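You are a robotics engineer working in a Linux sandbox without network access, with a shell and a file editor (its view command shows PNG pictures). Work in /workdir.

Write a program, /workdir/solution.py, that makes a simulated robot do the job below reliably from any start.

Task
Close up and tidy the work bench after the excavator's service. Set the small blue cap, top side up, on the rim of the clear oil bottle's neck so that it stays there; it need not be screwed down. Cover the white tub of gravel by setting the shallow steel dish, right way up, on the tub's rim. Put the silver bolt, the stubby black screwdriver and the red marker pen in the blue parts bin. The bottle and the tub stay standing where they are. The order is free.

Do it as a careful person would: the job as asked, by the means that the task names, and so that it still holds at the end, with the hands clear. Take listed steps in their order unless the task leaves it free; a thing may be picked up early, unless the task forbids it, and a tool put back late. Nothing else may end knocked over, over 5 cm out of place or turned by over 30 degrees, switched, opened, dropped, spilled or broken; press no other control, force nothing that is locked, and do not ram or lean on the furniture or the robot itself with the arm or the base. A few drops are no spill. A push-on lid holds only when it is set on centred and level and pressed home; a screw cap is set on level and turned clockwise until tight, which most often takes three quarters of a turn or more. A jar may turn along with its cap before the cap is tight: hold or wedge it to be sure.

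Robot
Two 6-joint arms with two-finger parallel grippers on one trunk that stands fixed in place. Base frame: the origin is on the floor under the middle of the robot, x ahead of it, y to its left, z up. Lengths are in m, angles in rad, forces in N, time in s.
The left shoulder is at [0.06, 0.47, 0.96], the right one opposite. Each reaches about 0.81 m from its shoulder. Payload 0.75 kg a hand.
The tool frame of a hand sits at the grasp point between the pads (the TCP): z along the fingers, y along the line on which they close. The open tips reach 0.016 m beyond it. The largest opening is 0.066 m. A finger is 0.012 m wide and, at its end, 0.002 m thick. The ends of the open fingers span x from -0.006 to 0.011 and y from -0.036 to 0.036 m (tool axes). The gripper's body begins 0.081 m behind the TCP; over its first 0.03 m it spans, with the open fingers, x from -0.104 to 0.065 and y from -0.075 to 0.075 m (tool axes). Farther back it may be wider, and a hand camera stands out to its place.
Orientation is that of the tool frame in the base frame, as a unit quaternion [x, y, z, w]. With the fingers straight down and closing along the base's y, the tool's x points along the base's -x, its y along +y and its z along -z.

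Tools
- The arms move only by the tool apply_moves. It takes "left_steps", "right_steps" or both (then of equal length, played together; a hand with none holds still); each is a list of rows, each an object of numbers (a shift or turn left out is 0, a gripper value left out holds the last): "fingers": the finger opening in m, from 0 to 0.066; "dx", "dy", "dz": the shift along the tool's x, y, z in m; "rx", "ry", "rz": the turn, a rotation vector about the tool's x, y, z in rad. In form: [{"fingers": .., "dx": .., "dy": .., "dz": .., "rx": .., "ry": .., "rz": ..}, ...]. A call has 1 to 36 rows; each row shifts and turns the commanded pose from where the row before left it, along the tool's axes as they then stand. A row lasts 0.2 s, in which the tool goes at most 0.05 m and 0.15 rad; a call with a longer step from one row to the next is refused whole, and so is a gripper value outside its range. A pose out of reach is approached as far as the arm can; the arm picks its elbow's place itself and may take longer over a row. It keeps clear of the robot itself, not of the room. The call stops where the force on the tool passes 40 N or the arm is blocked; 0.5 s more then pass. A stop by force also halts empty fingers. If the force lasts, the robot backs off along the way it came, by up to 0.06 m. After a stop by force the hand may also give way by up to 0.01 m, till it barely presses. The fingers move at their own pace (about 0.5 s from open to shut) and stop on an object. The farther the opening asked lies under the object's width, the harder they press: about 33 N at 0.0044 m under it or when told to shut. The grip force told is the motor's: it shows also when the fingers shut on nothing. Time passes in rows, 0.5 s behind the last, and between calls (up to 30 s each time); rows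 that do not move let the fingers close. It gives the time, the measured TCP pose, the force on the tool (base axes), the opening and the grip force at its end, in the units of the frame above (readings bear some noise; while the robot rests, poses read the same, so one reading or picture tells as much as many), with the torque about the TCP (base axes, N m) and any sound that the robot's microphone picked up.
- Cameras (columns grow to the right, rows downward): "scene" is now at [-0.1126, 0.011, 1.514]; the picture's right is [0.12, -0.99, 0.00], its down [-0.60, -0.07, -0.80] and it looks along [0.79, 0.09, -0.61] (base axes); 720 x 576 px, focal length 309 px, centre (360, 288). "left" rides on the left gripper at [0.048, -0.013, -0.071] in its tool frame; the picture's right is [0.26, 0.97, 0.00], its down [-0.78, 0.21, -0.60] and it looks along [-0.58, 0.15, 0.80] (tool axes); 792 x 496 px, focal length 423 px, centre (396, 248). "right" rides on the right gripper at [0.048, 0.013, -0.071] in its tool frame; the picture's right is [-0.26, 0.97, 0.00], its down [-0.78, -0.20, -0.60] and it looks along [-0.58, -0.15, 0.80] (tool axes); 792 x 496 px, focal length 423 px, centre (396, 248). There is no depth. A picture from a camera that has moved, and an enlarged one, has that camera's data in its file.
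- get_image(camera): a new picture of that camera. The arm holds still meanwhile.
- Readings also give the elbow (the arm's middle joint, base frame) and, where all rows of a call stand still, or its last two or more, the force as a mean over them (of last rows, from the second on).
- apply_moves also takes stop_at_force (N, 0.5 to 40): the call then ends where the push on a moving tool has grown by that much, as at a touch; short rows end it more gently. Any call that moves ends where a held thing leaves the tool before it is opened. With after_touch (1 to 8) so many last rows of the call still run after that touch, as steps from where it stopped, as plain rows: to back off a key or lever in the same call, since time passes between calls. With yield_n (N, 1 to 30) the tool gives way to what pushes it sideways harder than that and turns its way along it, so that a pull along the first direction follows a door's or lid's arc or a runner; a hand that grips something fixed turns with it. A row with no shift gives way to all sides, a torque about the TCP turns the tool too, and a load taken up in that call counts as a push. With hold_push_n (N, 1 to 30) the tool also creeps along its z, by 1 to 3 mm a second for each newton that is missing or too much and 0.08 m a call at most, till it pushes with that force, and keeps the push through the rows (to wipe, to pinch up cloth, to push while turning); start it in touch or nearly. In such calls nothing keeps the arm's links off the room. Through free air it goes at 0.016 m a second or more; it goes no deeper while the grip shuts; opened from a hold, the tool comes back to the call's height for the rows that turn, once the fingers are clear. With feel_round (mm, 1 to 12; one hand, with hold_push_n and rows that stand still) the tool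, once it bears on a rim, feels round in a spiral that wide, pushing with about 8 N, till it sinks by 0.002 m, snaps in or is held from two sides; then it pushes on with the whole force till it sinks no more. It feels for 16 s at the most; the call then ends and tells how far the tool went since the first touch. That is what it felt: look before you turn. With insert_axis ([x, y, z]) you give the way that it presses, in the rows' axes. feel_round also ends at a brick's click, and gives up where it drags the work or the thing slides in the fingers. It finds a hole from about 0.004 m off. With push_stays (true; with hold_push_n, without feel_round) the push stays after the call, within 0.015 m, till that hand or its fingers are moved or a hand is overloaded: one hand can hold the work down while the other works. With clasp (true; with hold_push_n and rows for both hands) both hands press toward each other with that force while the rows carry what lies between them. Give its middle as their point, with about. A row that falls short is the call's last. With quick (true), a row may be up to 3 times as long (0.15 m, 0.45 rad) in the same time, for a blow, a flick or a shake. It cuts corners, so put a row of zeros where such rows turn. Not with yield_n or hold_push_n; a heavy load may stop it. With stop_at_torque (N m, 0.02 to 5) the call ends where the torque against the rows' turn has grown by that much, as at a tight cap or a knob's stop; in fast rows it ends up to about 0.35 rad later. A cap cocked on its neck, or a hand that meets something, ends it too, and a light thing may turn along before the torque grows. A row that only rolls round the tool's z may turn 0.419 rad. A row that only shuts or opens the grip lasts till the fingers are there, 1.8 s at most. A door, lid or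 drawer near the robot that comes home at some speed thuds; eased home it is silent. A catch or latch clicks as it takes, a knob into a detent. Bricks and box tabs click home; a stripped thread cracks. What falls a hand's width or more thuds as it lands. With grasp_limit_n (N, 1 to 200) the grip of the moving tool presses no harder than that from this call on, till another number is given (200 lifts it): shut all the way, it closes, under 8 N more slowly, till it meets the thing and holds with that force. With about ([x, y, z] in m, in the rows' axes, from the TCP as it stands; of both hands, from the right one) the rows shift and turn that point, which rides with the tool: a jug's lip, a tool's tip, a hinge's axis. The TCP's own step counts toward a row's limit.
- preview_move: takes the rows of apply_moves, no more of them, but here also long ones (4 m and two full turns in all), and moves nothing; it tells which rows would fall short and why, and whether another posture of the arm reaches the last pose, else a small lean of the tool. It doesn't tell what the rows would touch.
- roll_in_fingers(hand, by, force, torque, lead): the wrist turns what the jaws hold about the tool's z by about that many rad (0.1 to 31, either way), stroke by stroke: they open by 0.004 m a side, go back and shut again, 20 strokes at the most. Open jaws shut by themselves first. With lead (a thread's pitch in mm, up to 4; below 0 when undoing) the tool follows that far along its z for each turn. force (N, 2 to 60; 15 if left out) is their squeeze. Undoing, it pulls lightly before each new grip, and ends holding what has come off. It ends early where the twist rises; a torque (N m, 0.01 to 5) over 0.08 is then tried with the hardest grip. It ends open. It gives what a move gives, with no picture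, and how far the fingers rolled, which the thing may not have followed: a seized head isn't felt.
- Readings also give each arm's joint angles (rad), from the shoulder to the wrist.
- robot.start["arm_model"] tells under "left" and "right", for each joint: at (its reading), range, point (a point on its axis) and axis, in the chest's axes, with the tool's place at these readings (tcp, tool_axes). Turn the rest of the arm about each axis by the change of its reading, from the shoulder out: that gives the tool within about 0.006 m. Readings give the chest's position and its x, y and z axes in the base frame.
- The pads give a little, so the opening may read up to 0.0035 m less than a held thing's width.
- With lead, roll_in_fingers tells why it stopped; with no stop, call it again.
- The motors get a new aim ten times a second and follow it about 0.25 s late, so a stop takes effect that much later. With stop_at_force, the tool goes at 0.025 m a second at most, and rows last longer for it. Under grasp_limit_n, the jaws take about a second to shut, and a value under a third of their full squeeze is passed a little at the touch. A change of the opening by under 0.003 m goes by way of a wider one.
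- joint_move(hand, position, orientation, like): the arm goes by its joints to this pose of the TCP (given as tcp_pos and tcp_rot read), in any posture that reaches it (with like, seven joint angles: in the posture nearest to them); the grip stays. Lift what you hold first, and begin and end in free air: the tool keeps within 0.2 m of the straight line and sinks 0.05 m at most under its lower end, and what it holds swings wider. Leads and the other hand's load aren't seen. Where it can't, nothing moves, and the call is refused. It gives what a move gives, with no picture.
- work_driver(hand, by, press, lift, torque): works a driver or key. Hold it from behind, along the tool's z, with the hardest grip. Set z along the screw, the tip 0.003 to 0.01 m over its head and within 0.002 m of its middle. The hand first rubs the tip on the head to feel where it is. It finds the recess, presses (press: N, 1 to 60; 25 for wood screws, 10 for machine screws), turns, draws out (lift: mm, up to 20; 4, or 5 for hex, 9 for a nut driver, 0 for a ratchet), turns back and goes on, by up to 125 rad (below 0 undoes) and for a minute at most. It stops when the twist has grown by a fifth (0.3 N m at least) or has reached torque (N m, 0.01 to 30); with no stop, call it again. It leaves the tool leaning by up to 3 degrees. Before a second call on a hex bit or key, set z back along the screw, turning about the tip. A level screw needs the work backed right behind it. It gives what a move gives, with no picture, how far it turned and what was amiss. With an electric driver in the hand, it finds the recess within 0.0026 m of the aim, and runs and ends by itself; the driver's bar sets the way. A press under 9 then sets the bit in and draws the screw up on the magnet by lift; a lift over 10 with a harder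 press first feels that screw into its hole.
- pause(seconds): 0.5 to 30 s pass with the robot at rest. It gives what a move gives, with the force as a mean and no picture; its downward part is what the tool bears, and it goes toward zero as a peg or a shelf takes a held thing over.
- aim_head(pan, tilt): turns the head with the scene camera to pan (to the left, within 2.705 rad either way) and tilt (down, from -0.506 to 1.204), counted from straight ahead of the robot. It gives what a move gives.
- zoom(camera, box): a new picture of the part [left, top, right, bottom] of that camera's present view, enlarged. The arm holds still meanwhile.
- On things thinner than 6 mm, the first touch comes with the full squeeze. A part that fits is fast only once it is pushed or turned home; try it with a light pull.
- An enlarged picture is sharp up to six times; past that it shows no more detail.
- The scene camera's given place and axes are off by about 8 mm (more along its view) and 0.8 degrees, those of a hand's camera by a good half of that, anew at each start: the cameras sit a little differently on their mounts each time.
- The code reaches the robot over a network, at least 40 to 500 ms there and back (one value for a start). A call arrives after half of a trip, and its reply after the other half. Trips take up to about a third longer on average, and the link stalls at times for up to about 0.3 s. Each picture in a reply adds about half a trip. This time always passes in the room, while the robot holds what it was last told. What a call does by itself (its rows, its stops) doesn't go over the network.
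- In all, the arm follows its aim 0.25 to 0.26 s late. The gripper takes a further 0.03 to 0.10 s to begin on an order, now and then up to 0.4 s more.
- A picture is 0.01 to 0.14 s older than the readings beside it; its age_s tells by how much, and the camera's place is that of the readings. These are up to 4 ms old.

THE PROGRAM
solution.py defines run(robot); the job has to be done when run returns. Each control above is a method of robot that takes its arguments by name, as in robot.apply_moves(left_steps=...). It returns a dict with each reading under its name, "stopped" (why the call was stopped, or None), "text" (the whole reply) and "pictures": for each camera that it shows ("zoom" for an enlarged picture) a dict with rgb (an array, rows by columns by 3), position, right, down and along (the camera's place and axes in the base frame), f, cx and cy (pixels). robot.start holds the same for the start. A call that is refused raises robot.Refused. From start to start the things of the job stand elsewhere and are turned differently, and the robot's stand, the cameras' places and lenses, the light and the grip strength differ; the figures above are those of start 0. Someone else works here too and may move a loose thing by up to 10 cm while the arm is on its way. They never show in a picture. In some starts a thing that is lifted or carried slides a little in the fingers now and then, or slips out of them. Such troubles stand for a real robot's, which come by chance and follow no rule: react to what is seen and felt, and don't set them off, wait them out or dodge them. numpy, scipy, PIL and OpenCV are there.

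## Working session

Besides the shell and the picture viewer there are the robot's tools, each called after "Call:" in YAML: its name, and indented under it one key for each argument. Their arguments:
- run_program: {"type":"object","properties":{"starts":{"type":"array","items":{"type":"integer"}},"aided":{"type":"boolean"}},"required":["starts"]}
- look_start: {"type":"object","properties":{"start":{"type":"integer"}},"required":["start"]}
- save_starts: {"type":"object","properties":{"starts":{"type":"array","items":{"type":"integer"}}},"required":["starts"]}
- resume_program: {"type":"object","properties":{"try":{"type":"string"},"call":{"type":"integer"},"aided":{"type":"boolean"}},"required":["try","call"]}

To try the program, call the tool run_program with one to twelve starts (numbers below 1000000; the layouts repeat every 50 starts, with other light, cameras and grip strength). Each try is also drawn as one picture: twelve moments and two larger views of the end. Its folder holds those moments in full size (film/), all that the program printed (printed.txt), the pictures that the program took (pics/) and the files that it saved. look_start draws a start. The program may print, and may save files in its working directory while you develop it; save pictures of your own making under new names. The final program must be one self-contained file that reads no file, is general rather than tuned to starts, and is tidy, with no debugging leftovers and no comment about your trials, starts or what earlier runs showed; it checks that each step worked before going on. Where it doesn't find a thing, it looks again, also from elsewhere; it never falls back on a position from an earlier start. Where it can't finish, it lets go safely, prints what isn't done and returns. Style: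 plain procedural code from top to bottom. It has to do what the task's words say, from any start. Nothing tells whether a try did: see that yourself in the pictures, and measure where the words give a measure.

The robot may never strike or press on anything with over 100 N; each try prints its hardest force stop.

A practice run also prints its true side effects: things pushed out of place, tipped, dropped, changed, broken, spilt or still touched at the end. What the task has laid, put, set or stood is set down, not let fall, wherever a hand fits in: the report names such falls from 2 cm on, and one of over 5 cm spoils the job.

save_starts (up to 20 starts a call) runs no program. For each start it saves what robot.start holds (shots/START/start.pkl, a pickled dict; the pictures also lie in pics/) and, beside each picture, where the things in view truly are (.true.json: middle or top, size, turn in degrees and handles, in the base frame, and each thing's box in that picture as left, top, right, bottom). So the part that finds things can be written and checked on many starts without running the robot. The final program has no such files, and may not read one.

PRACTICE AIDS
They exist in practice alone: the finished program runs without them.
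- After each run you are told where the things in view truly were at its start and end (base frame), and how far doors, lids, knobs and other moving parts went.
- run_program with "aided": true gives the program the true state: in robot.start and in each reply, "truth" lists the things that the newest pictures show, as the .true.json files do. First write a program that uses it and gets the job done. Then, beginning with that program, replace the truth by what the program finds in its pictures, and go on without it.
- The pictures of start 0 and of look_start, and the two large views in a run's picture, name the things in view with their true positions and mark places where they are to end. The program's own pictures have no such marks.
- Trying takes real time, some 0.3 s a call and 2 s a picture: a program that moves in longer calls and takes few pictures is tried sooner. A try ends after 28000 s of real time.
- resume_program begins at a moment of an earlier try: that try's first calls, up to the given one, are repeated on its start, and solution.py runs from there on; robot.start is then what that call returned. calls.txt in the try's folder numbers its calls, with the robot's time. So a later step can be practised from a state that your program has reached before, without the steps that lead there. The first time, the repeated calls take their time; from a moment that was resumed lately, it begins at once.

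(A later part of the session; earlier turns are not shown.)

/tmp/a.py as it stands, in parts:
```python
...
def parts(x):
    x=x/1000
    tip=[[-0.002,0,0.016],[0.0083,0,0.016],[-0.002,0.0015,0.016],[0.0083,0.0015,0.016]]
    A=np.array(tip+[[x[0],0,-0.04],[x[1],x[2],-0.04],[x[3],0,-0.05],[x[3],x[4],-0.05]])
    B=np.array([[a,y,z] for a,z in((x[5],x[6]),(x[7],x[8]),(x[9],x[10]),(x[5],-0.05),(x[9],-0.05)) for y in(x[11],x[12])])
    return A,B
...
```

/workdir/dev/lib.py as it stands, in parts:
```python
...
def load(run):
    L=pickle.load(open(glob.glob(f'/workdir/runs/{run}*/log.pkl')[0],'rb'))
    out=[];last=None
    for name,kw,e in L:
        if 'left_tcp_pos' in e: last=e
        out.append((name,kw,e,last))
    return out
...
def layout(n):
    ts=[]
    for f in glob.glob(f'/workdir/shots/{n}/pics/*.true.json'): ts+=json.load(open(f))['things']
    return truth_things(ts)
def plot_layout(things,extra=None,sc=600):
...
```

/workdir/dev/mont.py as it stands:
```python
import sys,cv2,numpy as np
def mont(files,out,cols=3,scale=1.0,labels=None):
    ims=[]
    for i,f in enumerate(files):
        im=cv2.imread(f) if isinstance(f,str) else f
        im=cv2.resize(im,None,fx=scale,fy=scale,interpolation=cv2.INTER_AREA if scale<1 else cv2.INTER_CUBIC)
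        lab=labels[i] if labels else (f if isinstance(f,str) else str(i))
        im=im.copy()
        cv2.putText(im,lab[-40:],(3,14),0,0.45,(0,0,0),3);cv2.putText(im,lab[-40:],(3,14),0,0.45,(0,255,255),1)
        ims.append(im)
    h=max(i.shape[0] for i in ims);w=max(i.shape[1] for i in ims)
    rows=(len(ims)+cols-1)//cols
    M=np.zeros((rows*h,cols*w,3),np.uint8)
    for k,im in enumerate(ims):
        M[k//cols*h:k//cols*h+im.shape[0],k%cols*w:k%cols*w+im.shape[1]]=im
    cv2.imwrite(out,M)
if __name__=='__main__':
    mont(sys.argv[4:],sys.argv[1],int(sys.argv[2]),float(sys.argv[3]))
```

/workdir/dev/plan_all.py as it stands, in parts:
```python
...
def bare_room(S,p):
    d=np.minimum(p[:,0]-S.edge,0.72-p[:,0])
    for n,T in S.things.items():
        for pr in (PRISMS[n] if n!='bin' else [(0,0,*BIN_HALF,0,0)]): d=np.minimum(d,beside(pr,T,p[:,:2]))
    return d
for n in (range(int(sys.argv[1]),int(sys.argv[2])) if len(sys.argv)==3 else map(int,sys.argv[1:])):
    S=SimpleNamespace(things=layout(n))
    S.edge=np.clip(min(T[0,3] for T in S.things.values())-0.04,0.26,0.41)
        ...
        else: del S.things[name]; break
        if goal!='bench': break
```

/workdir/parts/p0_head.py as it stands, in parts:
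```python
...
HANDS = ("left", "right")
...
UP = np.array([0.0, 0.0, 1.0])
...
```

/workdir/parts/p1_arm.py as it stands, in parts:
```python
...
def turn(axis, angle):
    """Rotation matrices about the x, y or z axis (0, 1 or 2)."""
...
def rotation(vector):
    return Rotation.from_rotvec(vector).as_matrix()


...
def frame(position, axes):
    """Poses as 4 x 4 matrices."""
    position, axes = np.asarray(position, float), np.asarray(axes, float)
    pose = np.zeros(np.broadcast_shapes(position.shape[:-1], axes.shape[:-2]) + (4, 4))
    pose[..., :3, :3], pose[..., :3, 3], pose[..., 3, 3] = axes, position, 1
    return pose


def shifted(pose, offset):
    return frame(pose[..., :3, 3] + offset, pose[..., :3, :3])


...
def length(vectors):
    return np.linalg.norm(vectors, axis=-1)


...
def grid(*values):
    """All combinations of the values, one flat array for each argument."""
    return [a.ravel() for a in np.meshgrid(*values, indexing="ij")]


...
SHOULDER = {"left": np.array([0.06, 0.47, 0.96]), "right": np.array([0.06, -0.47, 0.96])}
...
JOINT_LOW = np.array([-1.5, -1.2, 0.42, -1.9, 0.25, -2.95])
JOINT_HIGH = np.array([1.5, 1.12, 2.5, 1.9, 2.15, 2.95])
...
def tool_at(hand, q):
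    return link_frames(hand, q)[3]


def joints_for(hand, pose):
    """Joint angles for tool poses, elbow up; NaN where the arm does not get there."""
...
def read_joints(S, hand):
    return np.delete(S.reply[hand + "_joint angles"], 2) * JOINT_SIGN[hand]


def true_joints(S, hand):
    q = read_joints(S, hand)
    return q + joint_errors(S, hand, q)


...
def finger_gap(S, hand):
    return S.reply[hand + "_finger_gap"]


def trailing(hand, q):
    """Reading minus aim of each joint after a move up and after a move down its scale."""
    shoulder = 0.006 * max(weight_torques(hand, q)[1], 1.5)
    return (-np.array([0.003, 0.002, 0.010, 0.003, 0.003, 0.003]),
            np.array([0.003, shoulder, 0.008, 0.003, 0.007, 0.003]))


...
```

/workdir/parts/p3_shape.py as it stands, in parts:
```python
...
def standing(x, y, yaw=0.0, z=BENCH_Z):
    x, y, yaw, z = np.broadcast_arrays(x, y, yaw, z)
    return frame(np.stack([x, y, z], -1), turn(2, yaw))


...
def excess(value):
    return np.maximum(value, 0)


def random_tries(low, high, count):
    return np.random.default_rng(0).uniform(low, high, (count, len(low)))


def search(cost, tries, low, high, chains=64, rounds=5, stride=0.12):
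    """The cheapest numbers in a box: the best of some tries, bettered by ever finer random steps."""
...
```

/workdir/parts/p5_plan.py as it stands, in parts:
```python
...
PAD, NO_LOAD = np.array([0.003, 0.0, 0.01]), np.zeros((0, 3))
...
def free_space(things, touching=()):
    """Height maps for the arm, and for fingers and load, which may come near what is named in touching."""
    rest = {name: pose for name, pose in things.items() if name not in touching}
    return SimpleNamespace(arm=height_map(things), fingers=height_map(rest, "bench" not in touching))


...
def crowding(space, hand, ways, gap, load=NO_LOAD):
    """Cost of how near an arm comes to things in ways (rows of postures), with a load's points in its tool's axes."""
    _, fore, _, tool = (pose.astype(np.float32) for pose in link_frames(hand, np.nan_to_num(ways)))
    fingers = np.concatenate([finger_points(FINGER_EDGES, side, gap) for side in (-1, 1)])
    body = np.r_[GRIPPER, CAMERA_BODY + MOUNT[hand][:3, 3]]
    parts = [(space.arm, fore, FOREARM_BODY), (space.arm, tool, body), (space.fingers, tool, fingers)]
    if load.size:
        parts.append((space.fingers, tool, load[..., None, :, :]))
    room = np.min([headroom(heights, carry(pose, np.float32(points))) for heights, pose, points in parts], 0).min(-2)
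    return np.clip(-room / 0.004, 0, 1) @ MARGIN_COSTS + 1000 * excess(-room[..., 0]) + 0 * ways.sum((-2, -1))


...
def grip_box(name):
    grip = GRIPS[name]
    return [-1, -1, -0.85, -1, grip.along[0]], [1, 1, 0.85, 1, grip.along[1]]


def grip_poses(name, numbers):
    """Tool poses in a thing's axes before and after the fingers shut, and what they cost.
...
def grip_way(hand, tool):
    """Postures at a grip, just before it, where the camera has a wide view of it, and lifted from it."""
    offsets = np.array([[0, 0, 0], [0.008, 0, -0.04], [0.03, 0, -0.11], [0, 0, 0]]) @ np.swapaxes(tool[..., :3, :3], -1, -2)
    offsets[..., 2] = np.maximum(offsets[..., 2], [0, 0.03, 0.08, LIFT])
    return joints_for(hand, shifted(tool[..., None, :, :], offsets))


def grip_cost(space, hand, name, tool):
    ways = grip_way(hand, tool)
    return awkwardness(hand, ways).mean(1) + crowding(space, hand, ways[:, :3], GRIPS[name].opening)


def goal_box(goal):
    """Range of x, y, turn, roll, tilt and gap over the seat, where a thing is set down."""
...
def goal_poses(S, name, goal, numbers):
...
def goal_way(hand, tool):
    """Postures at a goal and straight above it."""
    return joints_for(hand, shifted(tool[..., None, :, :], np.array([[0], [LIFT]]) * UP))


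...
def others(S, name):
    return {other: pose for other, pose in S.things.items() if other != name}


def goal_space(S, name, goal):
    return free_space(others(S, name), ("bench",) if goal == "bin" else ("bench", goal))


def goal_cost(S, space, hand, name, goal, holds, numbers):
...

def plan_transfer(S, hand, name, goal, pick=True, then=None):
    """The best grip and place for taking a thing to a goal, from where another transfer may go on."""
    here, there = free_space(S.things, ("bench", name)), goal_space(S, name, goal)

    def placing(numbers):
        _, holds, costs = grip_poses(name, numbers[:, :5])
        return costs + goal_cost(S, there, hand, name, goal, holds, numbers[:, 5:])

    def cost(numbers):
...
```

```bash
cd /workdir && cat > /tmp/v1.py <<'E'
exec(open('/workdir/dev/lib.py').read())
L=load('006')
S=SimpleNamespace(reply=L[0][2])
cmd={h:frame([0.3,SHOULDER[h][1],1.16],turn(1,np.pi)) for h in HANDS}
prev={h:read_joints(S,h) for h in HANDS}; pa=dict(prev)
JOINT_LOW-=1; JOINT_HIGH+=1
for k,(name,kw,e,_) in enumerate(L[:75]):
    if name!='apply_moves': continue
    h='left' if 'left_steps' in kw else 'right'
    for r in kw[h+'_steps']:
        cmd[h]=cmd[h]@frame([r.get(a,0) for a in ('dx','dy','dz')],rotation([r.get(a,0) for a in ('rx','ry','rz')]))
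    S.reply=e; q=read_joints(S,h); a=joints_for(h,cmd[h])
    f=lambda v:' '.join('%6.1f'%x for x in v*1000)
    print(k,h[0],'daim',f(np.clip(a-pa[h],-.999,.999)),'| dq',f(np.clip(q-prev[h],-.999,.999)),'| lag',f(q-a),'| nom %.1f'%(trailing(h,q)[1][1]*1000))
    prev[h],pa[h]=q,a
E
python3 /tmp/v1.py
```

```text
1 l daim    7.3   31.6 -154.7   -7.2  105.3    7.1 | dq    0.0   33.0 -150.0    0.0  106.0    2.0 | lag   -7.3    1.4    4.7    7.2    0.7   -5.1 | nom 17.3
2 r daim   -0.3   27.4 -154.6    7.1  104.3   -7.0 | dq   -2.0   26.0 -140.0    5.0  101.0   -4.0 | lag   -1.7   -1.4   14.6   -2.1   -3.3    3.0 | nom 17.1
12 l daim -191.6   82.6   13.2    0.0  -89.8   -1.4 | dq -192.0   79.0    3.0    1.0  -84.0   -7.0 | lag   -7.7   -2.2   -5.5    8.2    6.4  -10.6 | nom 21.1
13 l daim   10.9    5.6  -18.0   -3.1   10.0    7.0 | dq   11.0    9.0  -10.0   -5.0    6.0   10.0 | lag   -7.7    1.3    2.5    6.2    2.4   -7.6 | nom 21.4
14 l daim    0.2  -23.3   18.1    5.9  -10.1   -5.8 | dq    1.0    0.0    7.0    2.0   -7.0   -1.0 | lag   -6.9   24.6   -8.7    2.4    5.5   -2.8 | nom 21.4
15 l daim   -1.1   -3.3    0.8    0.0   10.0   -2.0 | dq    0.0    0.0    1.0    2.0    5.0    1.0 | lag   -5.8   27.9   -8.5    4.3    0.6    0.1 | nom 21.4
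16 l daim   -1.1   -3.4   -0.2   -6.0   -1.7   -3.0 | dq    0.0   -2.0    0.0   -2.0    0.0    0.0 | lag   -4.7   29.3   -8.3    8.3    2.3    3.1 | nom 21.3
18 l daim   26.6  411.1 -448.0  -20.7 -261.6  999.0 | dq   25.0  373.0 -415.0  -21.0 -264.0  999.0 | lag   -6.4   -8.8   24.7    8.0   -0.1   -4.1 | nom 36.6
19 l daim   -1.4   14.2  -13.7    0.5   10.3    1.9 | dq    0.0   18.0  -17.0    0.0    4.0    5.0 | lag   -4.9   -5.0   21.4    7.5   -6.5   -1.0 | nom 37.2
20 l daim   -1.1  -39.5   19.1    0.4    2.6   -5.9 | dq    2.0    0.0   -2.0   -3.0   10.0   -7.0 | lag   -1.8   34.4    0.3    4.1    0.9   -2.2 | nom 37.2
22 l daim -614.6  259.8 -351.3  -36.5   64.4 -999.0 | dq -613.0  221.0 -328.0  -32.0   61.0 -999.0 | lag   -0.2   -4.4   23.6    8.6   -2.5    4.4 | nom 43.8
23 l daim   -0.1  -46.3   19.3   -3.8  -10.8   -2.3 | dq    0.0   -7.0    7.0   -3.0  -12.0   -2.0 | lag   -0.2   35.0   11.2    9.4   -3.7    4.6 | nom 43.6
24 l daim   -0.6   46.3  -19.3   -0.7   10.8   -0.5 | dq   -2.0   11.0  -14.0   -4.0   14.0   -3.0 | lag   -1.6   -0.4   16.6    6.1   -0.5    2.1 | nom 43.9
25 l daim    2.0  -46.4   19.5    5.9  -11.1    6.2 | dq    0.0   -2.0    3.0    5.0   -7.0    0.0 | lag   -3.5   44.0    0.1    5.2    3.6   -4.1 | nom 43.9
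27 l daim   78.2  153.6 -118.3   -6.8 -252.4 -997.5 | dq   77.0  108.0  -96.0   -7.0 -256.0 -990.0 | lag   -4.7   -1.6   22.4    5.0   -0.0    3.4 | nom 48.4
28 l daim   -0.4  -50.7    1.3    5.8    0.6   -0.6 | dq    2.0    2.0  -40.0    4.0   17.0   -5.0 | lag   -2.3   51.1  -18.8    3.2   16.3   -1.0 | nom 48.2
29 l daim   -5.3   -4.1   38.7    0.8  -15.0    6.1 | dq   -2.0   -2.0   25.0    0.0   -9.0    2.0 | lag    1.0   53.3  -32.5    2.5   22.4   -5.1 | nom 48.3
30 l daim   -0.9   -2.3   14.3    0.7   -6.3    2.3 | dq   -2.0   -8.0   36.0    2.0  -21.0    5.0 | lag   -0.1   47.6  -10.8    3.7    7.7   -2.4 | nom 48.4
31 l daim    0.8   50.2  -20.2   -1.0   13.9   -6.1 | dq    0.0    5.0   -3.0   -2.0    6.0    0.0 | lag   -1.0    2.4    6.4    2.8   -0.2    3.7 | nom 48.5
32 l daim    1.2    0.1  -17.4    0.7    8.0   -2.7 | dq   -1.0    9.0  -21.0    7.0   12.0   -9.0 | lag   -3.2   11.3    2.8    9.1    3.8   -2.6 | nom 48.6
34 l daim   64.1 -260.1  259.9   -4.1  366.1  999.0 | dq   61.0 -236.0  262.0   -5.0  359.0  999.0 | lag   -6.3   35.4    4.8    8.2   -3.3   -6.1 | nom 39.5
35 l daim   -0.2   41.6  -17.6    1.9    3.6    2.4 | dq    3.0    7.0  -13.0    0.0    6.0    2.0 | lag   -3.1    0.8    9.5    6.3   -0.9   -6.6 | nom 39.7
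36 l daim   -6.0    2.2   -5.1    1.6  -10.0    0.5 | dq   -2.0   10.0  -19.0   -2.0    0.0    3.0 | lag    1.0    8.6   -4.5    2.6    9.1   -4.1 | nom 40.0
37 l daim   -0.5  -42.1   18.7    3.5   -2.5   -5.8 | dq   -1.0  -12.0   21.0    5.0   -7.0    2.0 | lag    0.4   38.7   -2.1    4.2    4.6    3.7 | nom 39.7
39 l daim  100.5 -123.4  188.5   -0.6  -58.9 -999.0 | dq   94.0 -124.0  185.0    0.0  -56.0 -999.0 | lag   -6.1   38.1   -5.6    4.8    7.5    0.6 | nom 35.9
41 l daim  553.0 -442.9  445.1   -2.5  231.8  999.0 | dq  555.0 -457.0  442.0   -3.0  225.0  999.0 | lag   -4.1   24.0   -8.7    4.3    0.7   -4.6 | nom 17.4
42 r daim  188.8   82.7   23.0   -8.6  -90.0    8.5 | dq  190.0   84.0    4.0   -8.0  -80.0    9.0 | lag   -0.5   -0.1   -4.4   -1.6    6.7    3.5 | nom 21.1
43 r daim   -6.0    5.5  -17.9    6.0   10.0   -7.0 | dq   -6.0    2.0    0.0    3.0    0.0   -4.0 | lag   -0.5   -3.6   13.5   -4.5   -3.3    6.6 | nom 21.2
44 r daim    1.1    3.5  -13.2    2.0    3.3   -3.0 | dq    0.0    3.0   -9.0    4.0    0.0   -5.0 | lag   -1.6   -4.1   17.7   -2.6   -6.6    4.5 | nom 21.3
46 r daim  -27.7  385.8 -448.1  -30.0 -292.1 -999.0 | dq  -27.0  395.0 -457.0  -33.0 -280.0 -999.0 | lag   -0.9    5.1    8.8   -5.6    5.5   -1.5 | nom 37.3
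47 r daim    0.2  -39.5   19.2    6.2   -6.3    6.7 | dq    0.0   -6.0    1.0    7.0   -5.0    0.0 | lag   -1.0   38.5   -9.4   -4.7    6.8   -8.3 | nom 37.1
48 r daim    0.3   -5.3   13.8   -0.9   -0.6    6.8 | dq    0.0  -14.0   25.0    0.0   -7.0   12.0 | lag   -1.4   29.8    1.8   -3.8    0.4   -3.1 | nom 36.7
49 r daim    0.3   39.0  -18.0   -0.8   10.0   -6.1 | dq    0.0   11.0   -7.0    0.0    9.0    0.0 | lag   -1.7    1.8   12.8   -3.1   -0.6    3.0 | nom 37.1
50 r daim    0.1  -39.1   -3.8   -0.9  -10.3   -5.2 | dq    0.0   -5.0   -9.0   -2.0   -7.0   -7.0 | lag   -1.8   35.9    7.7   -4.2    2.6    1.2 | nom 36.9
51 r daim    0.5   39.1   17.6    1.0   10.2    1.8 | dq    0.0    7.0    4.0    0.0   10.0    0.0 | lag   -2.3    3.8   -5.9   -5.2    2.4   -0.6 | nom 37.1
53 r daim  628.2  214.2 -353.7   -5.1   60.4  999.0 | dq  630.0  230.0 -360.0   -7.0   72.0  999.0 | lag   -0.5   19.6  -12.2   -7.1   13.9    1.4 | nom 43.8
54 r daim   -7.9  -45.9   30.9    6.0  -20.4   -6.1 | dq   -1.0  -24.0   38.0    5.0  -30.0    2.0 | lag    6.4   41.5   -5.1   -8.1    4.4    9.5 | nom 43.3
55 r daim   -6.8    1.5  -17.7    1.0   10.1   -6.3 | dq   -7.0   -2.0    0.0    2.0    4.0   -5.0 | lag    6.2   37.9   12.6   -7.0   -1.7   10.9 | nom 43.2
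57 r daim  -53.5  169.3 -115.2   -9.1 -277.1  999.0 | dq  -58.0  139.0 -118.0   -5.0 -266.0  996.0 | lag    1.7    7.7    9.8   -3.0    9.4   -7.0 | nom 48.8
58 r daim    5.7  -52.6   22.4   -0.6   -7.5   11.2 | dq    2.0  -10.0    0.0   -2.0   -8.0   18.0 | lag   -2.0   50.3  -12.6   -4.4    9.0   -0.2 | nom 48.5
59 r daim    1.7   -3.8   11.0    1.5   10.1   -6.8 | dq    0.0   -5.0   14.0    0.0    7.0   -4.0 | lag   -3.7   49.0   -9.6   -5.9    5.9    2.7 | nom 48.4
60 r daim    1.6    0.8  -17.6    1.5  -10.2   -2.8 | dq    3.0   -6.0  -19.0    0.0   -2.0   -1.0 | lag   -2.2   42.2  -11.0   -7.4   14.1    4.4 | nom 48.0
61 r daim   -0.9   51.1   14.5    1.2   -0.5   -1.8 | dq   -1.0   20.0   24.0    3.0  -11.0   -6.0 | lag   -2.3   11.1   -1.5   -5.5    3.5    0.3 | nom 49.0
62 r daim   -0.8  -52.2  -14.4   -1.2    8.2    6.0 | dq    1.0   -6.0  -26.0    2.0   21.0    0.0 | lag   -0.5   57.3  -13.1   -2.3   16.3   -5.8 | nom 48.5
64 r daim  -61.2 -216.5  261.0    1.1  374.2 -999.0 | dq  -57.0 -239.0  276.0   -2.0  355.0 -999.0 | lag    3.6   34.8    1.9   -5.4   -2.9    2.8 | nom 39.4
65 r daim    0.1   41.5  -18.3    0.7   10.9   -1.9 | dq   -2.0   11.0   -9.0    2.0   14.0   -2.0 | lag    1.6    4.3   11.3   -4.1    0.2    2.7 | nom 39.7
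66 r daim    1.8    4.5  -10.2   -1.2  -10.0    0.0 | dq    0.0    3.0   -7.0   -2.0   -6.0    0.0 | lag   -0.2    2.8   14.5   -5.0    4.2    2.6 | nom 39.8
68 r daim  -98.2 -157.9  201.3   10.1  -64.6  999.0 | dq  -98.0 -124.0  180.0   14.0  -66.0  999.0 | lag   -0.0   36.7   -6.8   -1.0    2.8   -6.0 | nom 36.1
69 r daim    6.2   38.7   -1.0  -10.5   10.4    3.6 | dq    5.0    4.0   12.0  -12.0    4.0    7.0 | lag   -1.2    2.0    6.1   -2.5   -3.7   -2.6 | nom 36.3
70 r daim   -0.5    1.5  -17.8    1.5    2.5   -6.0 | dq    0.0    2.0   -9.0    4.0    5.0   -5.0 | lag   -0.7    2.6   15.0   -0.0   -1.2   -1.6 | nom 36.3
71 r daim   -0.4   -0.5   -3.2   -2.5  -10.0    1.6 | dq    0.0    0.0   -3.0   -4.0   -7.0    0.0 | lag   -0.3    3.1   15.2   -1.5    1.8   -3.2 | nom 36.4
73 r daim -559.2 -487.9  467.7    7.1  230.5 -999.0 | dq -562.0 -459.0  434.0    7.0  230.0 -999.0 | lag   -3.1   32.0  -18.5   -1.6    1.3   -4.4 | nom 17.7
```

```bash
cd /workdir && timeout 500 python3 dev/plan_all.py 28 2 28 | head -20; cat > /tmp/v1.py <<'E'
exec(open('/workdir/dev/lib.py').read())
mont([plot_layout(layout(n)) for n in (28,2)],'view/m.png',2)
E
python3 /tmp/v1.py
```

```text
28 marker          3.9 left  bin    t=2.8 crowd 0.0 3.0 skew -0.31 pitch -0.21 bank 0.56 roll -0.38 tilt 0.02 gap 5 fall 6 [0.6616 0.2744]
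28 screwdriver     5.6 left  bin    t=1.6 crowd 0.0 3.0 skew 0.08 pitch 0.12 bank 0.70 roll -0.11 tilt -0.26 gap 12 fall 15 [0.6157 0.2527]
28 bolt            9.2 left  bin    t=1.3 crowd 0.0 2.1 skew 0.06 pitch -0.43 bank -0.89 roll -0.32 tilt 0.29 gap 12 fall 19 [0.7107 0.2903]
28 dish          254.1 left  bench  t=3.1 crowd 0.0 0.5 skew 0.63 pitch -0.63 bank 0.09 roll 0.00 tilt 0.00 gap 0 fall 0 [0.4122 0.0687]
28 cap             0.2 right bottle t=0.7 crowd 0.0 0.0 skew 0.54 pitch -0.30 bank 0.84 roll 0.00 tilt 0.00 gap 0 fall 0 [ 0.522 -0.261]
 2 marker         26.0 left  bench  t=4.9 crowd 0.0 0.0 skew -0.06 pitch 0.02 bank 0.14 roll 0.00 tilt 0.00 gap 0 fall 0 [0.4595 0.2094]
 2 marker         25.9 left  bench  t=4.3 crowd 0.0 0.0 skew 0.42 pitch 0.00 bank 0.23 roll 0.00 tilt 0.00 gap 0 fall 0 [0.4494 0.4   ]
 2 marker         17.7 left  bin    t=4.3 crowd 0.0 8.0 skew -0.28 pitch -0.11 bank -0.87 roll -0.37 tilt 0.25 gap 6 fall 22 [0.7212 0.207 ]
 2 screwdriver    16.0 left  bin    t=4.5 crowd 0.0 8.0 skew -0.30 pitch 0.63 bank 0.77 roll -0.10 tilt 0.09 gap 20 fall 21 [0.6536 0.14  ]
 2 bolt           22.0 right bench  t=5.3 crowd 0.0 0.0 skew 0.29 pitch -0.37 bank -0.14 roll 0.00 tilt 0.00 gap 0 fall 2 [0.4115 0.0502]
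 2 bolt           21.5 left  bench  t=4.9 crowd 0.0 0.0 skew 0.31 pitch -0.05 bank 0.11 roll 0.00 tilt 0.00 gap 0 fall 2 [0.4115 0.3439]
 2 bolt           21.4 left  bench  t=4.5 crowd 0.0 0.0 skew 0.35 pitch 0.02 bank 0.06 roll 0.00 tilt 0.00 gap 0 fall 2 [0.4155 0.2415]
 2 dish            0.7 right tub    t=0.9 crowd 0.0 0.0 skew 0.93 pitch -0.42 bank -0.42 roll 0.00 tilt 0.00 gap 0 fall 0 [ 0.515 -0.214]
 2 cap             0.0 right bottle t=0.7 crowd 0.0 0.0 skew -0.52 pitch -0.02 bank 0.85 roll 0.00 tilt 0.00 gap 0 fall 0 [ 0.405 -0.352]
28 marker          3.9 left  bin    t=1.8 crowd 0.0 3.0 skew -0.31 pitch -0.21 bank 0.56 roll -0.38 tilt 0.02 gap 5 fall 6 [0.6616 0.2744]
28 screwdriver     5.6 left  bin    t=1.5 crowd 0.0 3.0 skew 0.08 pitch 0.12 bank 0.70 roll -0.11 tilt -0.26 gap 12 fall 15 [0.6157 0.2527]
28 bolt            9.2 left  bin    t=1.4 crowd 0.0 2.1 skew 0.06 pitch -0.43 bank -0.89 roll -0.32 tilt 0.29 gap 12 fall 19 [0.7107 0.2903]
28 dish          254.1 left  bench  t=3.0 crowd 0.0 0.5 skew 0.63 pitch -0.63 bank 0.09 roll 0.00 tilt 0.00 gap 0 fall 0 [0.4122 0.0687]
28 cap             0.2 right bottle t=0.8 crowd 0.0 0.0 skew 0.54 pitch -0.30 bank 0.84 roll 0.00 tilt 0.00 gap 0 fall 0 [ 0.522 -0.261]
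```

View /workdir/view/m.png

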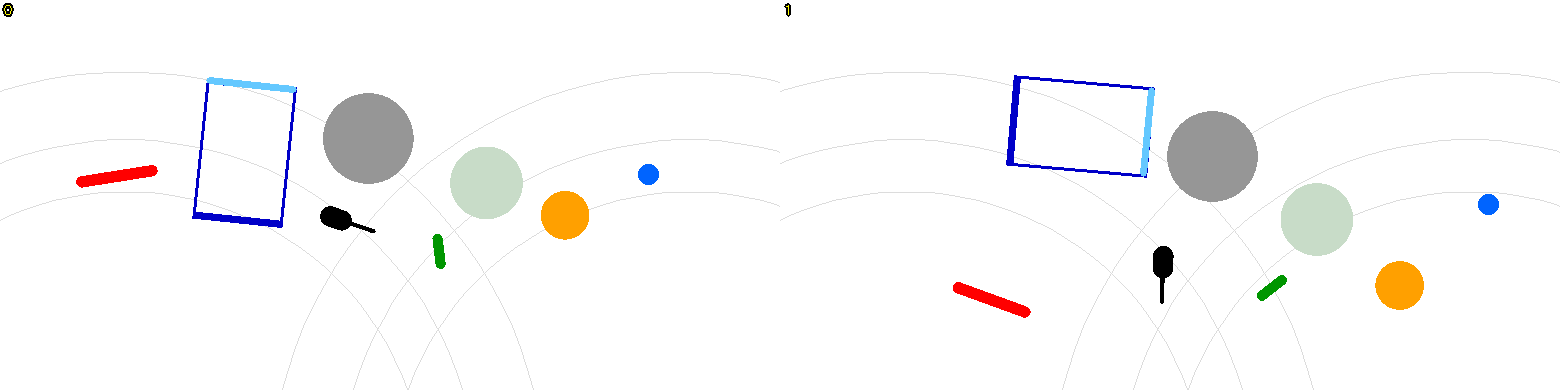

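```bash
cd /workdir && python3 - <<'E'
import re
p='parts/p5_plan.py'; s=open(p).read()
a=s.index('def plan_transfer'); 
s=s[:a]+'''def plan_transfer(S, hand, name, goal, pick=True, then=None, like=None):
    """The best grip and place for taking a thing to a goal, from where another transfer may go on."""
    here, there = free_space(S.things, ("bench", name)), goal_space(S, name, goal)

    def placing(numbers):
        _, holds, costs = grip_poses(name, numbers[:, :5])
        return costs + goal_cost(S, there, hand, name, goal, holds, numbers[:, 5:])

    def cost(numbers):
        costs = placing(numbers)
        if pick:
            costs += grip_cost(here, hand, name, S.things[name] @ grip_poses(name, numbers[:, :5])[0])
        if then:
            costs += grip_cost(there, then.hand, name, goal_poses(S, name, goal, numbers[:, 5:]) @ then.grip)
        return costs

    low, high = (a + b for a, b in zip(grip_box(name), goal_box(goal)))
    tries = random_tries(low, high, 40000)
    (grips, holds, _), poses = grip_poses(name, tries[:, :5]), goal_poses(S, name, goal, tries[:, 5:])
    reached = goal_way(hand, poses @ holds).sum((1, 2))
    if pick:
        reached += grip_way(hand, S.things[name] @ grips).sum((1, 2))
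    if then:
        reached += grip_way(then.hand, poses @ then.grip).sum((1, 2))
    tries = tries[np.isfinite(reached)][:12000 if goal in ("bin", "bench") else 2000]
    if len(tries) > 2000:
        tries = tries[np.argsort(placing(tries))[:2000]]
    if like:
        tries = np.r_[tries, [like.numbers]]
    numbers, total = search(cost, tries, low, high, 64 if goal == "bin" else 16)
    grips, holds, _ = grip_poses(name, numbers[None, :5])
    return SimpleNamespace(name=name, hand=hand, goal=goal, cost=total, grip=grips[0], hold=holds[0],
                           numbers=numbers, target=goal_poses(S, name, goal, numbers[None, 5:])[0])


def choose_transfer(S, name):
    """Straight to the goal if that goes well, or else by way of a free spot on the bench."""
    goal = GOALS[name]
    hands = sorted(HANDS, key=lambda hand: length(S.things[goal][:2, 3] - SHOULDER[hand][:2]))
    plans = [plan_transfer(S, hands[0], name, goal)]
    if plans[0].cost > (10 if goal == "bin" else 1):
        plans.append(plan_transfer(S, hands[1], name, goal))
    if min(plan.cost for plan in plans) > 12:
        ideal = plan_transfer(S, hands[0], name, goal, pick=False)
        plans.append(plan_transfer(S, hands[0], name, goal, like=ideal))
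        detour = ideal.cost + 8 * (1 + S.detours[name])
        for hand in hands:
            if min(plan.cost for plan in plans) > detour:
                plans.append(plan_transfer(S, hand, name, "bench", then=ideal))
                plans[-1].cost += detour
    return min(plans, key=lambda plan: plan.cost)


def plan_placing(S, plan):
    """The best place at the goal for a thing as it now sits in the fingers."""
    space = goal_space(S, plan.name, plan.goal)
    low, high = goal_box(plan.goal)
    if plan.goal == "bench":
        low, high = plan.numbers[5:] - [0.03, 0.03, 0.2, 0, 0, 0], plan.numbers[5:] + [0.03, 0.03, 0.2, 0, 0, 0]
    tries = random_tries(low, high, 6000 if plan.goal == "bin" else 300)
    numbers, cost = search(lambda numbers: goal_cost(S, space, plan.hand, plan.name, plan.goal, plan.hold, numbers),
                           np.r_[tries, [plan.numbers[5:]]], low, high, 32 if plan.goal == "bin" else 4)
    plan.numbers[5:], plan.target = numbers, goal_poses(S, plan.name, plan.goal, numbers[None])[0]
    return cost


def raised(q, angle):
    """Postures with the shoulder lifted."""
    return q - np.multiply.outer(angle, [0, 1, 0, 0, 0, 0])


def plan_way(S, hand, goal, load=NO_LOAD, name=None):
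    """Two postures by way of which an arm gets to a goal: one over its start, one over its end."""
    space, gap = free_space(others(S, name), ("bench",)), finger_gap(S, hand)

    def passage(a, b, count):
        ways = a[..., None, :] + np.linspace(0, 1, count)[:, None] * (b - a)[..., None, :]
        travel = length(np.diff(tool_at(hand, ways)[..., :3, 3], axis=-2)).sum(-1)
        costs = crowding(space, hand, ways[..., None, :], gap, load)
        return travel * (1 + 10 * costs.mean(-1)) + 0.2 * excess(costs.max(-1) - costs[..., [0, -1]].max(-1))

    def over(q):
        lifted = joints_for(hand, shifted(tool_at(hand, q), np.arange(0, 0.17, 0.04)[:, None] * UP))
        vias = raised(np.r_[[q], lifted[1:]], np.array([0, 0.1, 0.2, 0.35, 0.55])[:, None]).reshape(-1, 6)
        return vias[vias[:, 1] > JOINT_LOW[1]]

    start = true_joints(S, hand)
    first, last = over(start), over(goal)
    costs = (passage(start, first, 12)[:, None] + passage(first[:, None], last, 24) + passage(goal, last, 12))
    i, j = np.unravel_index(costs.argmin(), costs.shape)
    return first[i], last[j]
'''
s=s.replace('''    if load.size:
        parts.append((space.fingers, tool, load[..., None, :, :]))''','''    if load.size:
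        parts.append((space.fingers, tool, load[..., None, :, :]))''')
open(p,'w').write(s)
p='dev/plan_all.py'; s=open(p).read()
s=s.replace("S=SimpleNamespace(things=layout(n))","S=SimpleNamespace(things=layout(n),detours=dict.fromkeys(GOALS,0))").replace("if goal!='bench': break","if goal!='bench': break\n        S.detours[name]+=1")
open(p,'w').write(s)
E
timeout 550 python3 dev/plan_all.py 28 2 38 | head -30
```

```text
28 marker          3.9 left  bin    t=2.7 crowd 0.0 3.0 skew -0.31 pitch -0.21 bank 0.56 roll -0.38 tilt 0.02 gap 5 fall 6 [0.6616 0.2744]
28 screwdriver     5.6 left  bin    t=1.7 crowd 0.0 3.0 skew 0.08 pitch 0.12 bank 0.70 roll -0.11 tilt -0.26 gap 12 fall 15 [0.6157 0.2527]
28 bolt            9.2 left  bin    t=1.4 crowd 0.0 2.1 skew 0.06 pitch -0.43 bank -0.89 roll -0.32 tilt 0.29 gap 12 fall 19 [0.7107 0.2903]
28 dish          257.1 left  bench  t=3.2 crowd 0.0 0.5 skew 0.63 pitch -0.63 bank 0.09 roll 0.00 tilt 0.00 gap 0 fall 0 [0.4122 0.0687]
28 cap             0.2 right bottle t=0.8 crowd 0.0 0.0 skew 0.54 pitch -0.30 bank 0.84 roll 0.00 tilt 0.00 gap 0 fall 0 [ 0.522 -0.261]
 2 marker         11.0 left  bin    t=4.9 crowd 0.5 8.0 skew 0.17 pitch 0.72 bank 0.37 roll -0.05 tilt -0.03 gap 10 fall 12 [0.6795 0.1393]
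 2 screwdriver    17.8 left  bin    t=3.8 crowd 0.0 3.0 skew 0.07 pitch 0.15 bank 0.71 roll 0.04 tilt 0.47 gap 12 fall 30 [0.6809 0.1778]
 2 bolt           24.9 left  bin    t=3.9 crowd 0.0 8.0 skew -0.32 pitch 0.64 bank 0.26 roll 0.04 tilt 0.35 gap 24 fall 33 [0.684  0.1173]
 2 dish            0.7 right tub    t=0.9 crowd 0.0 0.0 skew 0.93 pitch -0.42 bank -0.42 roll 0.00 tilt 0.00 gap 0 fall 0 [ 0.515 -0.214]
 2 cap             0.0 right bottle t=0.7 crowd 0.0 0.0 skew -0.52 pitch -0.02 bank 0.85 roll 0.00 tilt 0.00 gap 0 fall 0 [ 0.405 -0.352]
38 marker          2.5 left  bin    t=1.6 crowd 0.0 1.5 skew 0.66 pitch -0.26 bank -0.07 roll 0.35 tilt -0.12 gap 2 fall 10 [0.6926 0.3421]
38 screwdriver    10.6 left  bin    t=2.1 crowd 0.0 3.0 skew 0.33 pitch -0.19 bank 0.67 roll 0.45 tilt -0.19 gap 21 fall 22 [0.7336 0.3567]
38 bolt            8.6 left  bin    t=1.4 crowd 0.0 3.0 skew 0.25 pitch -0.55 bank -0.43 roll 0.09 tilt 0.07 gap 20 fall 21 [0.6926 0.3034]
38 dish            1.8 left  tub    t=0.9 crowd 0.0 0.0 skew -0.74 pitch -0.79 bank -0.80 roll 0.00 tilt 0.00 gap 0 fall 0 [ 0.497 -0.117]
38 cap             2.4 right bottle t=1.1 crowd 0.5 0.0 skew 0.01 pitch -0.82 bank -0.61 roll 0.00 tilt 0.00 gap 0 fall 0 [ 0.676 -0.28 ]
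```

```bash
cd /workdir && cat > /tmp/v1.py <<'E'
exec(open('/workdir/dev/plan_all.py').read().split('for n in (range')[0])
S=SimpleNamespace(things=layout(28),detours=dict.fromkeys(GOALS,0))
S.edge=np.clip(min(T[0,3] for T in S.things.values())-0.04,0.26,0.41); print(S.edge,{k:v[:2,3] for k,v in S.things.items()})
for r in RODS: del S.things[r]
for h in HANDS: print(h,plan_transfer(S,h,'dish','tub').cost)
ideal=plan_transfer(S,'right','dish','tub',pick=False); print(ideal.cost,ideal.numbers)
for h in HANDS:
    p=plan_transfer(S,h,'dish','bench',then=ideal); print(h,p.cost,p.numbers)
    p=plan_transfer(S,h,'dish','bench'); print(h,p.cost,p.numbers)
X,Y=grid(np.arange(0.4,0.62,0.02),np.arange(-0.1,0.2,0.02))
print((bare_room(S,np.c_[X,Y,0*X])-0.075).reshape(11,-1).round(2))
E
python3 /tmp/v1.py
```

```text
0.41 {'cap': array([ 0.59, -0.4 ]), 'bottle': array([ 0.522, -0.261]), 'dish': array([0.65 , 0.067]), 'tub': array([ 0.576, -0.13 ]), 'marker': array([0.587, 0.486]), 'bin': array([0.626, 0.273]), 'screwdriver': array([0.51 , 0.101]), 'bolt': array([ 0.462, -0.051])}
left inf
right inf
0.16293011163863214 [ 0.1844 -0.1034 -0.0445 -0.3321  0.      0.      0.     -0.4784  0.      0.      0.    ]
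left 248.9674020734756 [ 0.6344 -0.9159 -0.6261  0.0859  0.      0.4122  0.0687  2.5761  0.      0.      0.    ]
left 3.5807619895605236 [ 0.8975  0.0493 -0.3708  0.3217  0.      0.4971  0.0122 -1.1796  0.      0.      0.    ]
right inf [-1.     -1.     -0.85   -1.      0.      0.3    -0.55   -3.1416  0.      0.      0.    ]
right inf [-1.     -1.     -0.85   -1.      0.      0.3    -0.55   -3.1416  0.      0.      0.    ]
[[-0.08 -0.08 -0.08 -0.08 -0.08 -0.08 -0.08 -0.08 -0.08 -0.08 -0.08 -0.08 -0.08 -0.08 -0.08 -0.08]
 [-0.06 -0.06 -0.06 -0.06 -0.06 -0.06 -0.06 -0.06 -0.06 -0.06 -0.06 -0.06 -0.06 -0.06 -0.06 -0.06]
 [-0.04 -0.04 -0.04 -0.04 -0.04 -0.04 -0.04 -0.04 -0.04 -0.04 -0.04 -0.04 -0.04 -0.04 -0.04 -0.04]
 [-0.02 -0.02 -0.02 -0.02 -0.02 -0.02 -0.02 -0.02 -0.02 -0.02 -0.02 -0.02 -0.02 -0.02 -0.02 -0.03]
 [-0.03 -0.03 -0.02 -0.   -0.   -0.   -0.   -0.   -0.   -0.   -0.   -0.   -0.   -0.02 -0.04 -0.05]
 [-0.05 -0.04 -0.03 -0.02 -0.    0.01  0.01  0.    0.    0.    0.    0.01 -0.   -0.02 -0.04 -0.06]
 [-0.07 -0.06 -0.05 -0.03 -0.01 -0.   -0.01 -0.02 -0.02 -0.02 -0.02 -0.01 -0.01 -0.03 -0.05 -0.07]
 [-0.09 -0.07 -0.06 -0.04 -0.02 -0.02 -0.03 -0.04 -0.04 -0.04 -0.04 -0.03 -0.02 -0.03 -0.05 -0.07]
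 [-0.1  -0.08 -0.06 -0.04 -0.02 -0.04 -0.05 -0.06 -0.06 -0.06 -0.05 -0.05 -0.03 -0.03 -0.05 -0.07]
 [-0.1  -0.08 -0.06 -0.04 -0.04 -0.05 -0.07 -0.07 -0.08 -0.08 -0.07 -0.06 -0.05 -0.03 -0.05 -0.07]
 [-0.1  -0.08 -0.06 -0.04 -0.05 -0.07 -0.08 -0.09 -0.1  -0.1  -0.09 -0.08 -0.06 -0.04 -0.05 -0.07]]
```

```bash
cd /workdir && cat >> /tmp/v1.py <<'E'
yaw=np.linspace(-3.14,3.14,25)
P=standing(0.497,0.012,yaw)
sp=goal_space(S,'dish','bench')
print(grip_cost(sp,'right','dish',P@ideal.grip).round(1))
n=p=plan_transfer(S,'left','dish','bench').numbers
g,h,_=grip_poses('dish',n[None,:5])
nn=np.tile(n[5:],(25,1)); nn[:,2]=yaw
print(goal_cost(S,sp,'left','dish','bench',h[0],nn).round(1))
E
python3 /tmp/v1.py | tail -2
```

```text
[ nan  nan  nan  nan  nan  nan  nan  nan  nan  nan  nan  nan  nan  nan  nan  nan  0.2  0.2  0.2  0.2  1.8 37.1  nan  nan  nan]
[nan nan nan 3.3 3.3 3.2 3.1 3.1 3.1 3.1 4.  nan nan nan nan nan nan nan nan nan nan nan nan nan nan]
```

```bash
cd /workdir && python3 - <<'E'
p='parts/p5_plan.py'; s=open(p).read()
a=s.index('def plan_transfer'); b=s.index('def choose_transfer')
s=s[:a]+'''def plan_transfer(S, hand, name, goal, pick=True, then=None, like=None):
    """The best grip and place for taking a thing to a goal, from where another transfer may go on.

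    The numbers searched are five for the grip, six for the place and the turn of the next grip."""
    here, there = free_space(S.things, ("bench", name)), goal_space(S, name, goal)

    def gripping(numbers):
        tools = [(here, hand, S.things[name] @ grip_poses(name, numbers[:, :5])[0])] if pick else []
        if then:
            lying = goal_poses(S, name, goal, numbers[:, 5:11]) @ standing(0, 0, numbers[:, 11], 0)
            tools.append((there, then.hand, lying @ then.grip))
        return tools

    def placing(numbers):
        _, holds, costs = grip_poses(name, numbers[:, :5])
        return costs + goal_cost(S, there, hand, name, goal, holds, numbers[:, 5:11])

    def cost(numbers):
        return placing(numbers) + sum(grip_cost(space, arm, name, tool) for space, arm, tool in gripping(numbers))

    free_turn = np.pi if then and name not in RODS else 0
    low, high = (a + b + [c] for a, b, c in zip(grip_box(name), goal_box(goal), (-free_turn, free_turn)))
    tries = random_tries(low, high, 100000 if then else 40000)
    tools = goal_poses(S, name, goal, tries[:, 5:11]) @ grip_poses(name, tries[:, :5])[1]
    tries = tries[np.isfinite(goal_way(hand, tools).sum((1, 2)))]
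    if len(tries):
        reached = sum(grip_way(arm, tool).sum((1, 2)) for _, arm, tool in gripping(tries)) + tries[:, 0]
        tries = tries[np.isfinite(reached)][:12000 if goal in ("bin", "bench") else 2000]
    if len(tries) > 2000:
        tries = tries[np.argsort(placing(tries))[:2000]]
    if like:
        tries = np.r_[tries, [like.numbers]]
    numbers, total = search(cost, tries, low, high, 64 if goal == "bin" else 16)
    grips, holds, _ = grip_poses(name, numbers[None, :5])
    return SimpleNamespace(name=name, hand=hand, goal=goal, cost=total, grip=grips[0], hold=holds[0],
                           numbers=numbers, target=goal_poses(S, name, goal, numbers[None, 5:11])[0])


'''+s[b:]
s=s.replace("plan.numbers[5:]","plan.numbers[5:11]")
open(p,'w').write(s)
E
timeout 550 python3 dev/plan_all.py 28 2 38 | head -30
```

```text
28 marker          4.0 left  bin    t=2.2 crowd 0.0 3.0 skew 0.40 pitch -0.36 bank 0.24 roll -0.33 tilt 0.00 gap 9 fall 8 [0.6459 0.2671]
28 screwdriver    12.3 left  bin    t=5.2 crowd 0.5 3.0 skew -0.57 pitch 0.09 bank 0.95 roll -0.22 tilt 0.00 gap 21 fall 21 [0.5904 0.2584]
28 bolt            9.7 left  bin    t=1.2 crowd 0.0 3.0 skew 0.05 pitch 0.50 bank -0.87 roll -0.24 tilt 0.36 gap 9 fall 18 [0.6753 0.2362]
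28 dish           12.0 left  bench  t=3.8 crowd 0.0 0.0 skew 1.00 pitch -0.48 bank 0.39 roll 0.00 tilt 0.00 gap 0 fall 0 [0.4975 0.0113]
28 dish            0.3 right tub    t=0.8 crowd 0.0 0.0 skew 0.90 pitch -0.05 bank 0.76 roll 0.00 tilt 0.00 gap 0 fall 0 [ 0.576 -0.13 ]
28 cap             0.2 right bottle t=0.6 crowd 0.0 0.0 skew 0.54 pitch -0.30 bank 0.84 roll 0.00 tilt 0.00 gap 0 fall 0 [ 0.522 -0.261]
 2 marker         22.0 left  bin    t=4.1 crowd 0.0 8.0 skew -0.54 pitch 0.20 bank 0.88 roll -0.14 tilt 0.40 gap 3 fall 29 [0.6747 0.1946]
 2 screwdriver    22.8 left  bin    t=3.7 crowd 0.0 3.1 skew -0.26 pitch 0.35 bank 0.89 roll -0.35 tilt 0.72 gap 2 fall 35 [0.6844 0.1513]
 2 bolt           13.8 left  bin    t=4.0 crowd 0.0 8.0 skew 0.70 pitch 0.65 bank 0.13 roll 0.31 tilt 0.06 gap 16 fall 17 [0.6702 0.1058]
 2 dish            0.7 right tub    t=0.7 crowd 0.0 0.0 skew 0.93 pitch -0.42 bank 0.56 roll 0.00 tilt 0.00 gap 0 fall 0 [ 0.515 -0.214]
 2 cap             0.0 right bottle t=0.7 crowd 0.0 0.0 skew -0.52 pitch -0.02 bank -0.36 roll 0.00 tilt 0.00 gap 0 fall 0 [ 0.405 -0.352]
38 marker          4.2 left  bin    t=1.4 crowd 0.0 3.0 skew -0.26 pitch -0.34 bank 0.39 roll 0.50 tilt -0.10 gap 2 fall 8 [0.7148 0.3526]
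38 screwdriver     4.7 left  bin    t=1.8 crowd 0.0 3.0 skew 0.48 pitch -0.16 bank -0.19 roll -0.39 tilt 0.15 gap 14 fall 13 [0.6938 0.3241]
38 bolt           10.7 left  bin    t=1.7 crowd 0.0 8.0 skew 0.26 pitch 0.62 bank 0.54 roll -0.04 tilt 0.09 gap 14 fall 15 [0.6574 0.3007]
38 dish            1.8 left  tub    t=0.8 crowd 0.0 0.0 skew -0.74 pitch -0.79 bank -0.80 roll 0.00 tilt 0.00 gap 0 fall 0 [ 0.497 -0.117]
38 cap             2.4 right bottle t=0.8 crowd 0.5 0.0 skew 0.01 pitch -0.82 bank -0.96 roll 0.00 tilt 0.00 gap 0 fall 0 [ 0.676 -0.28 ]
```

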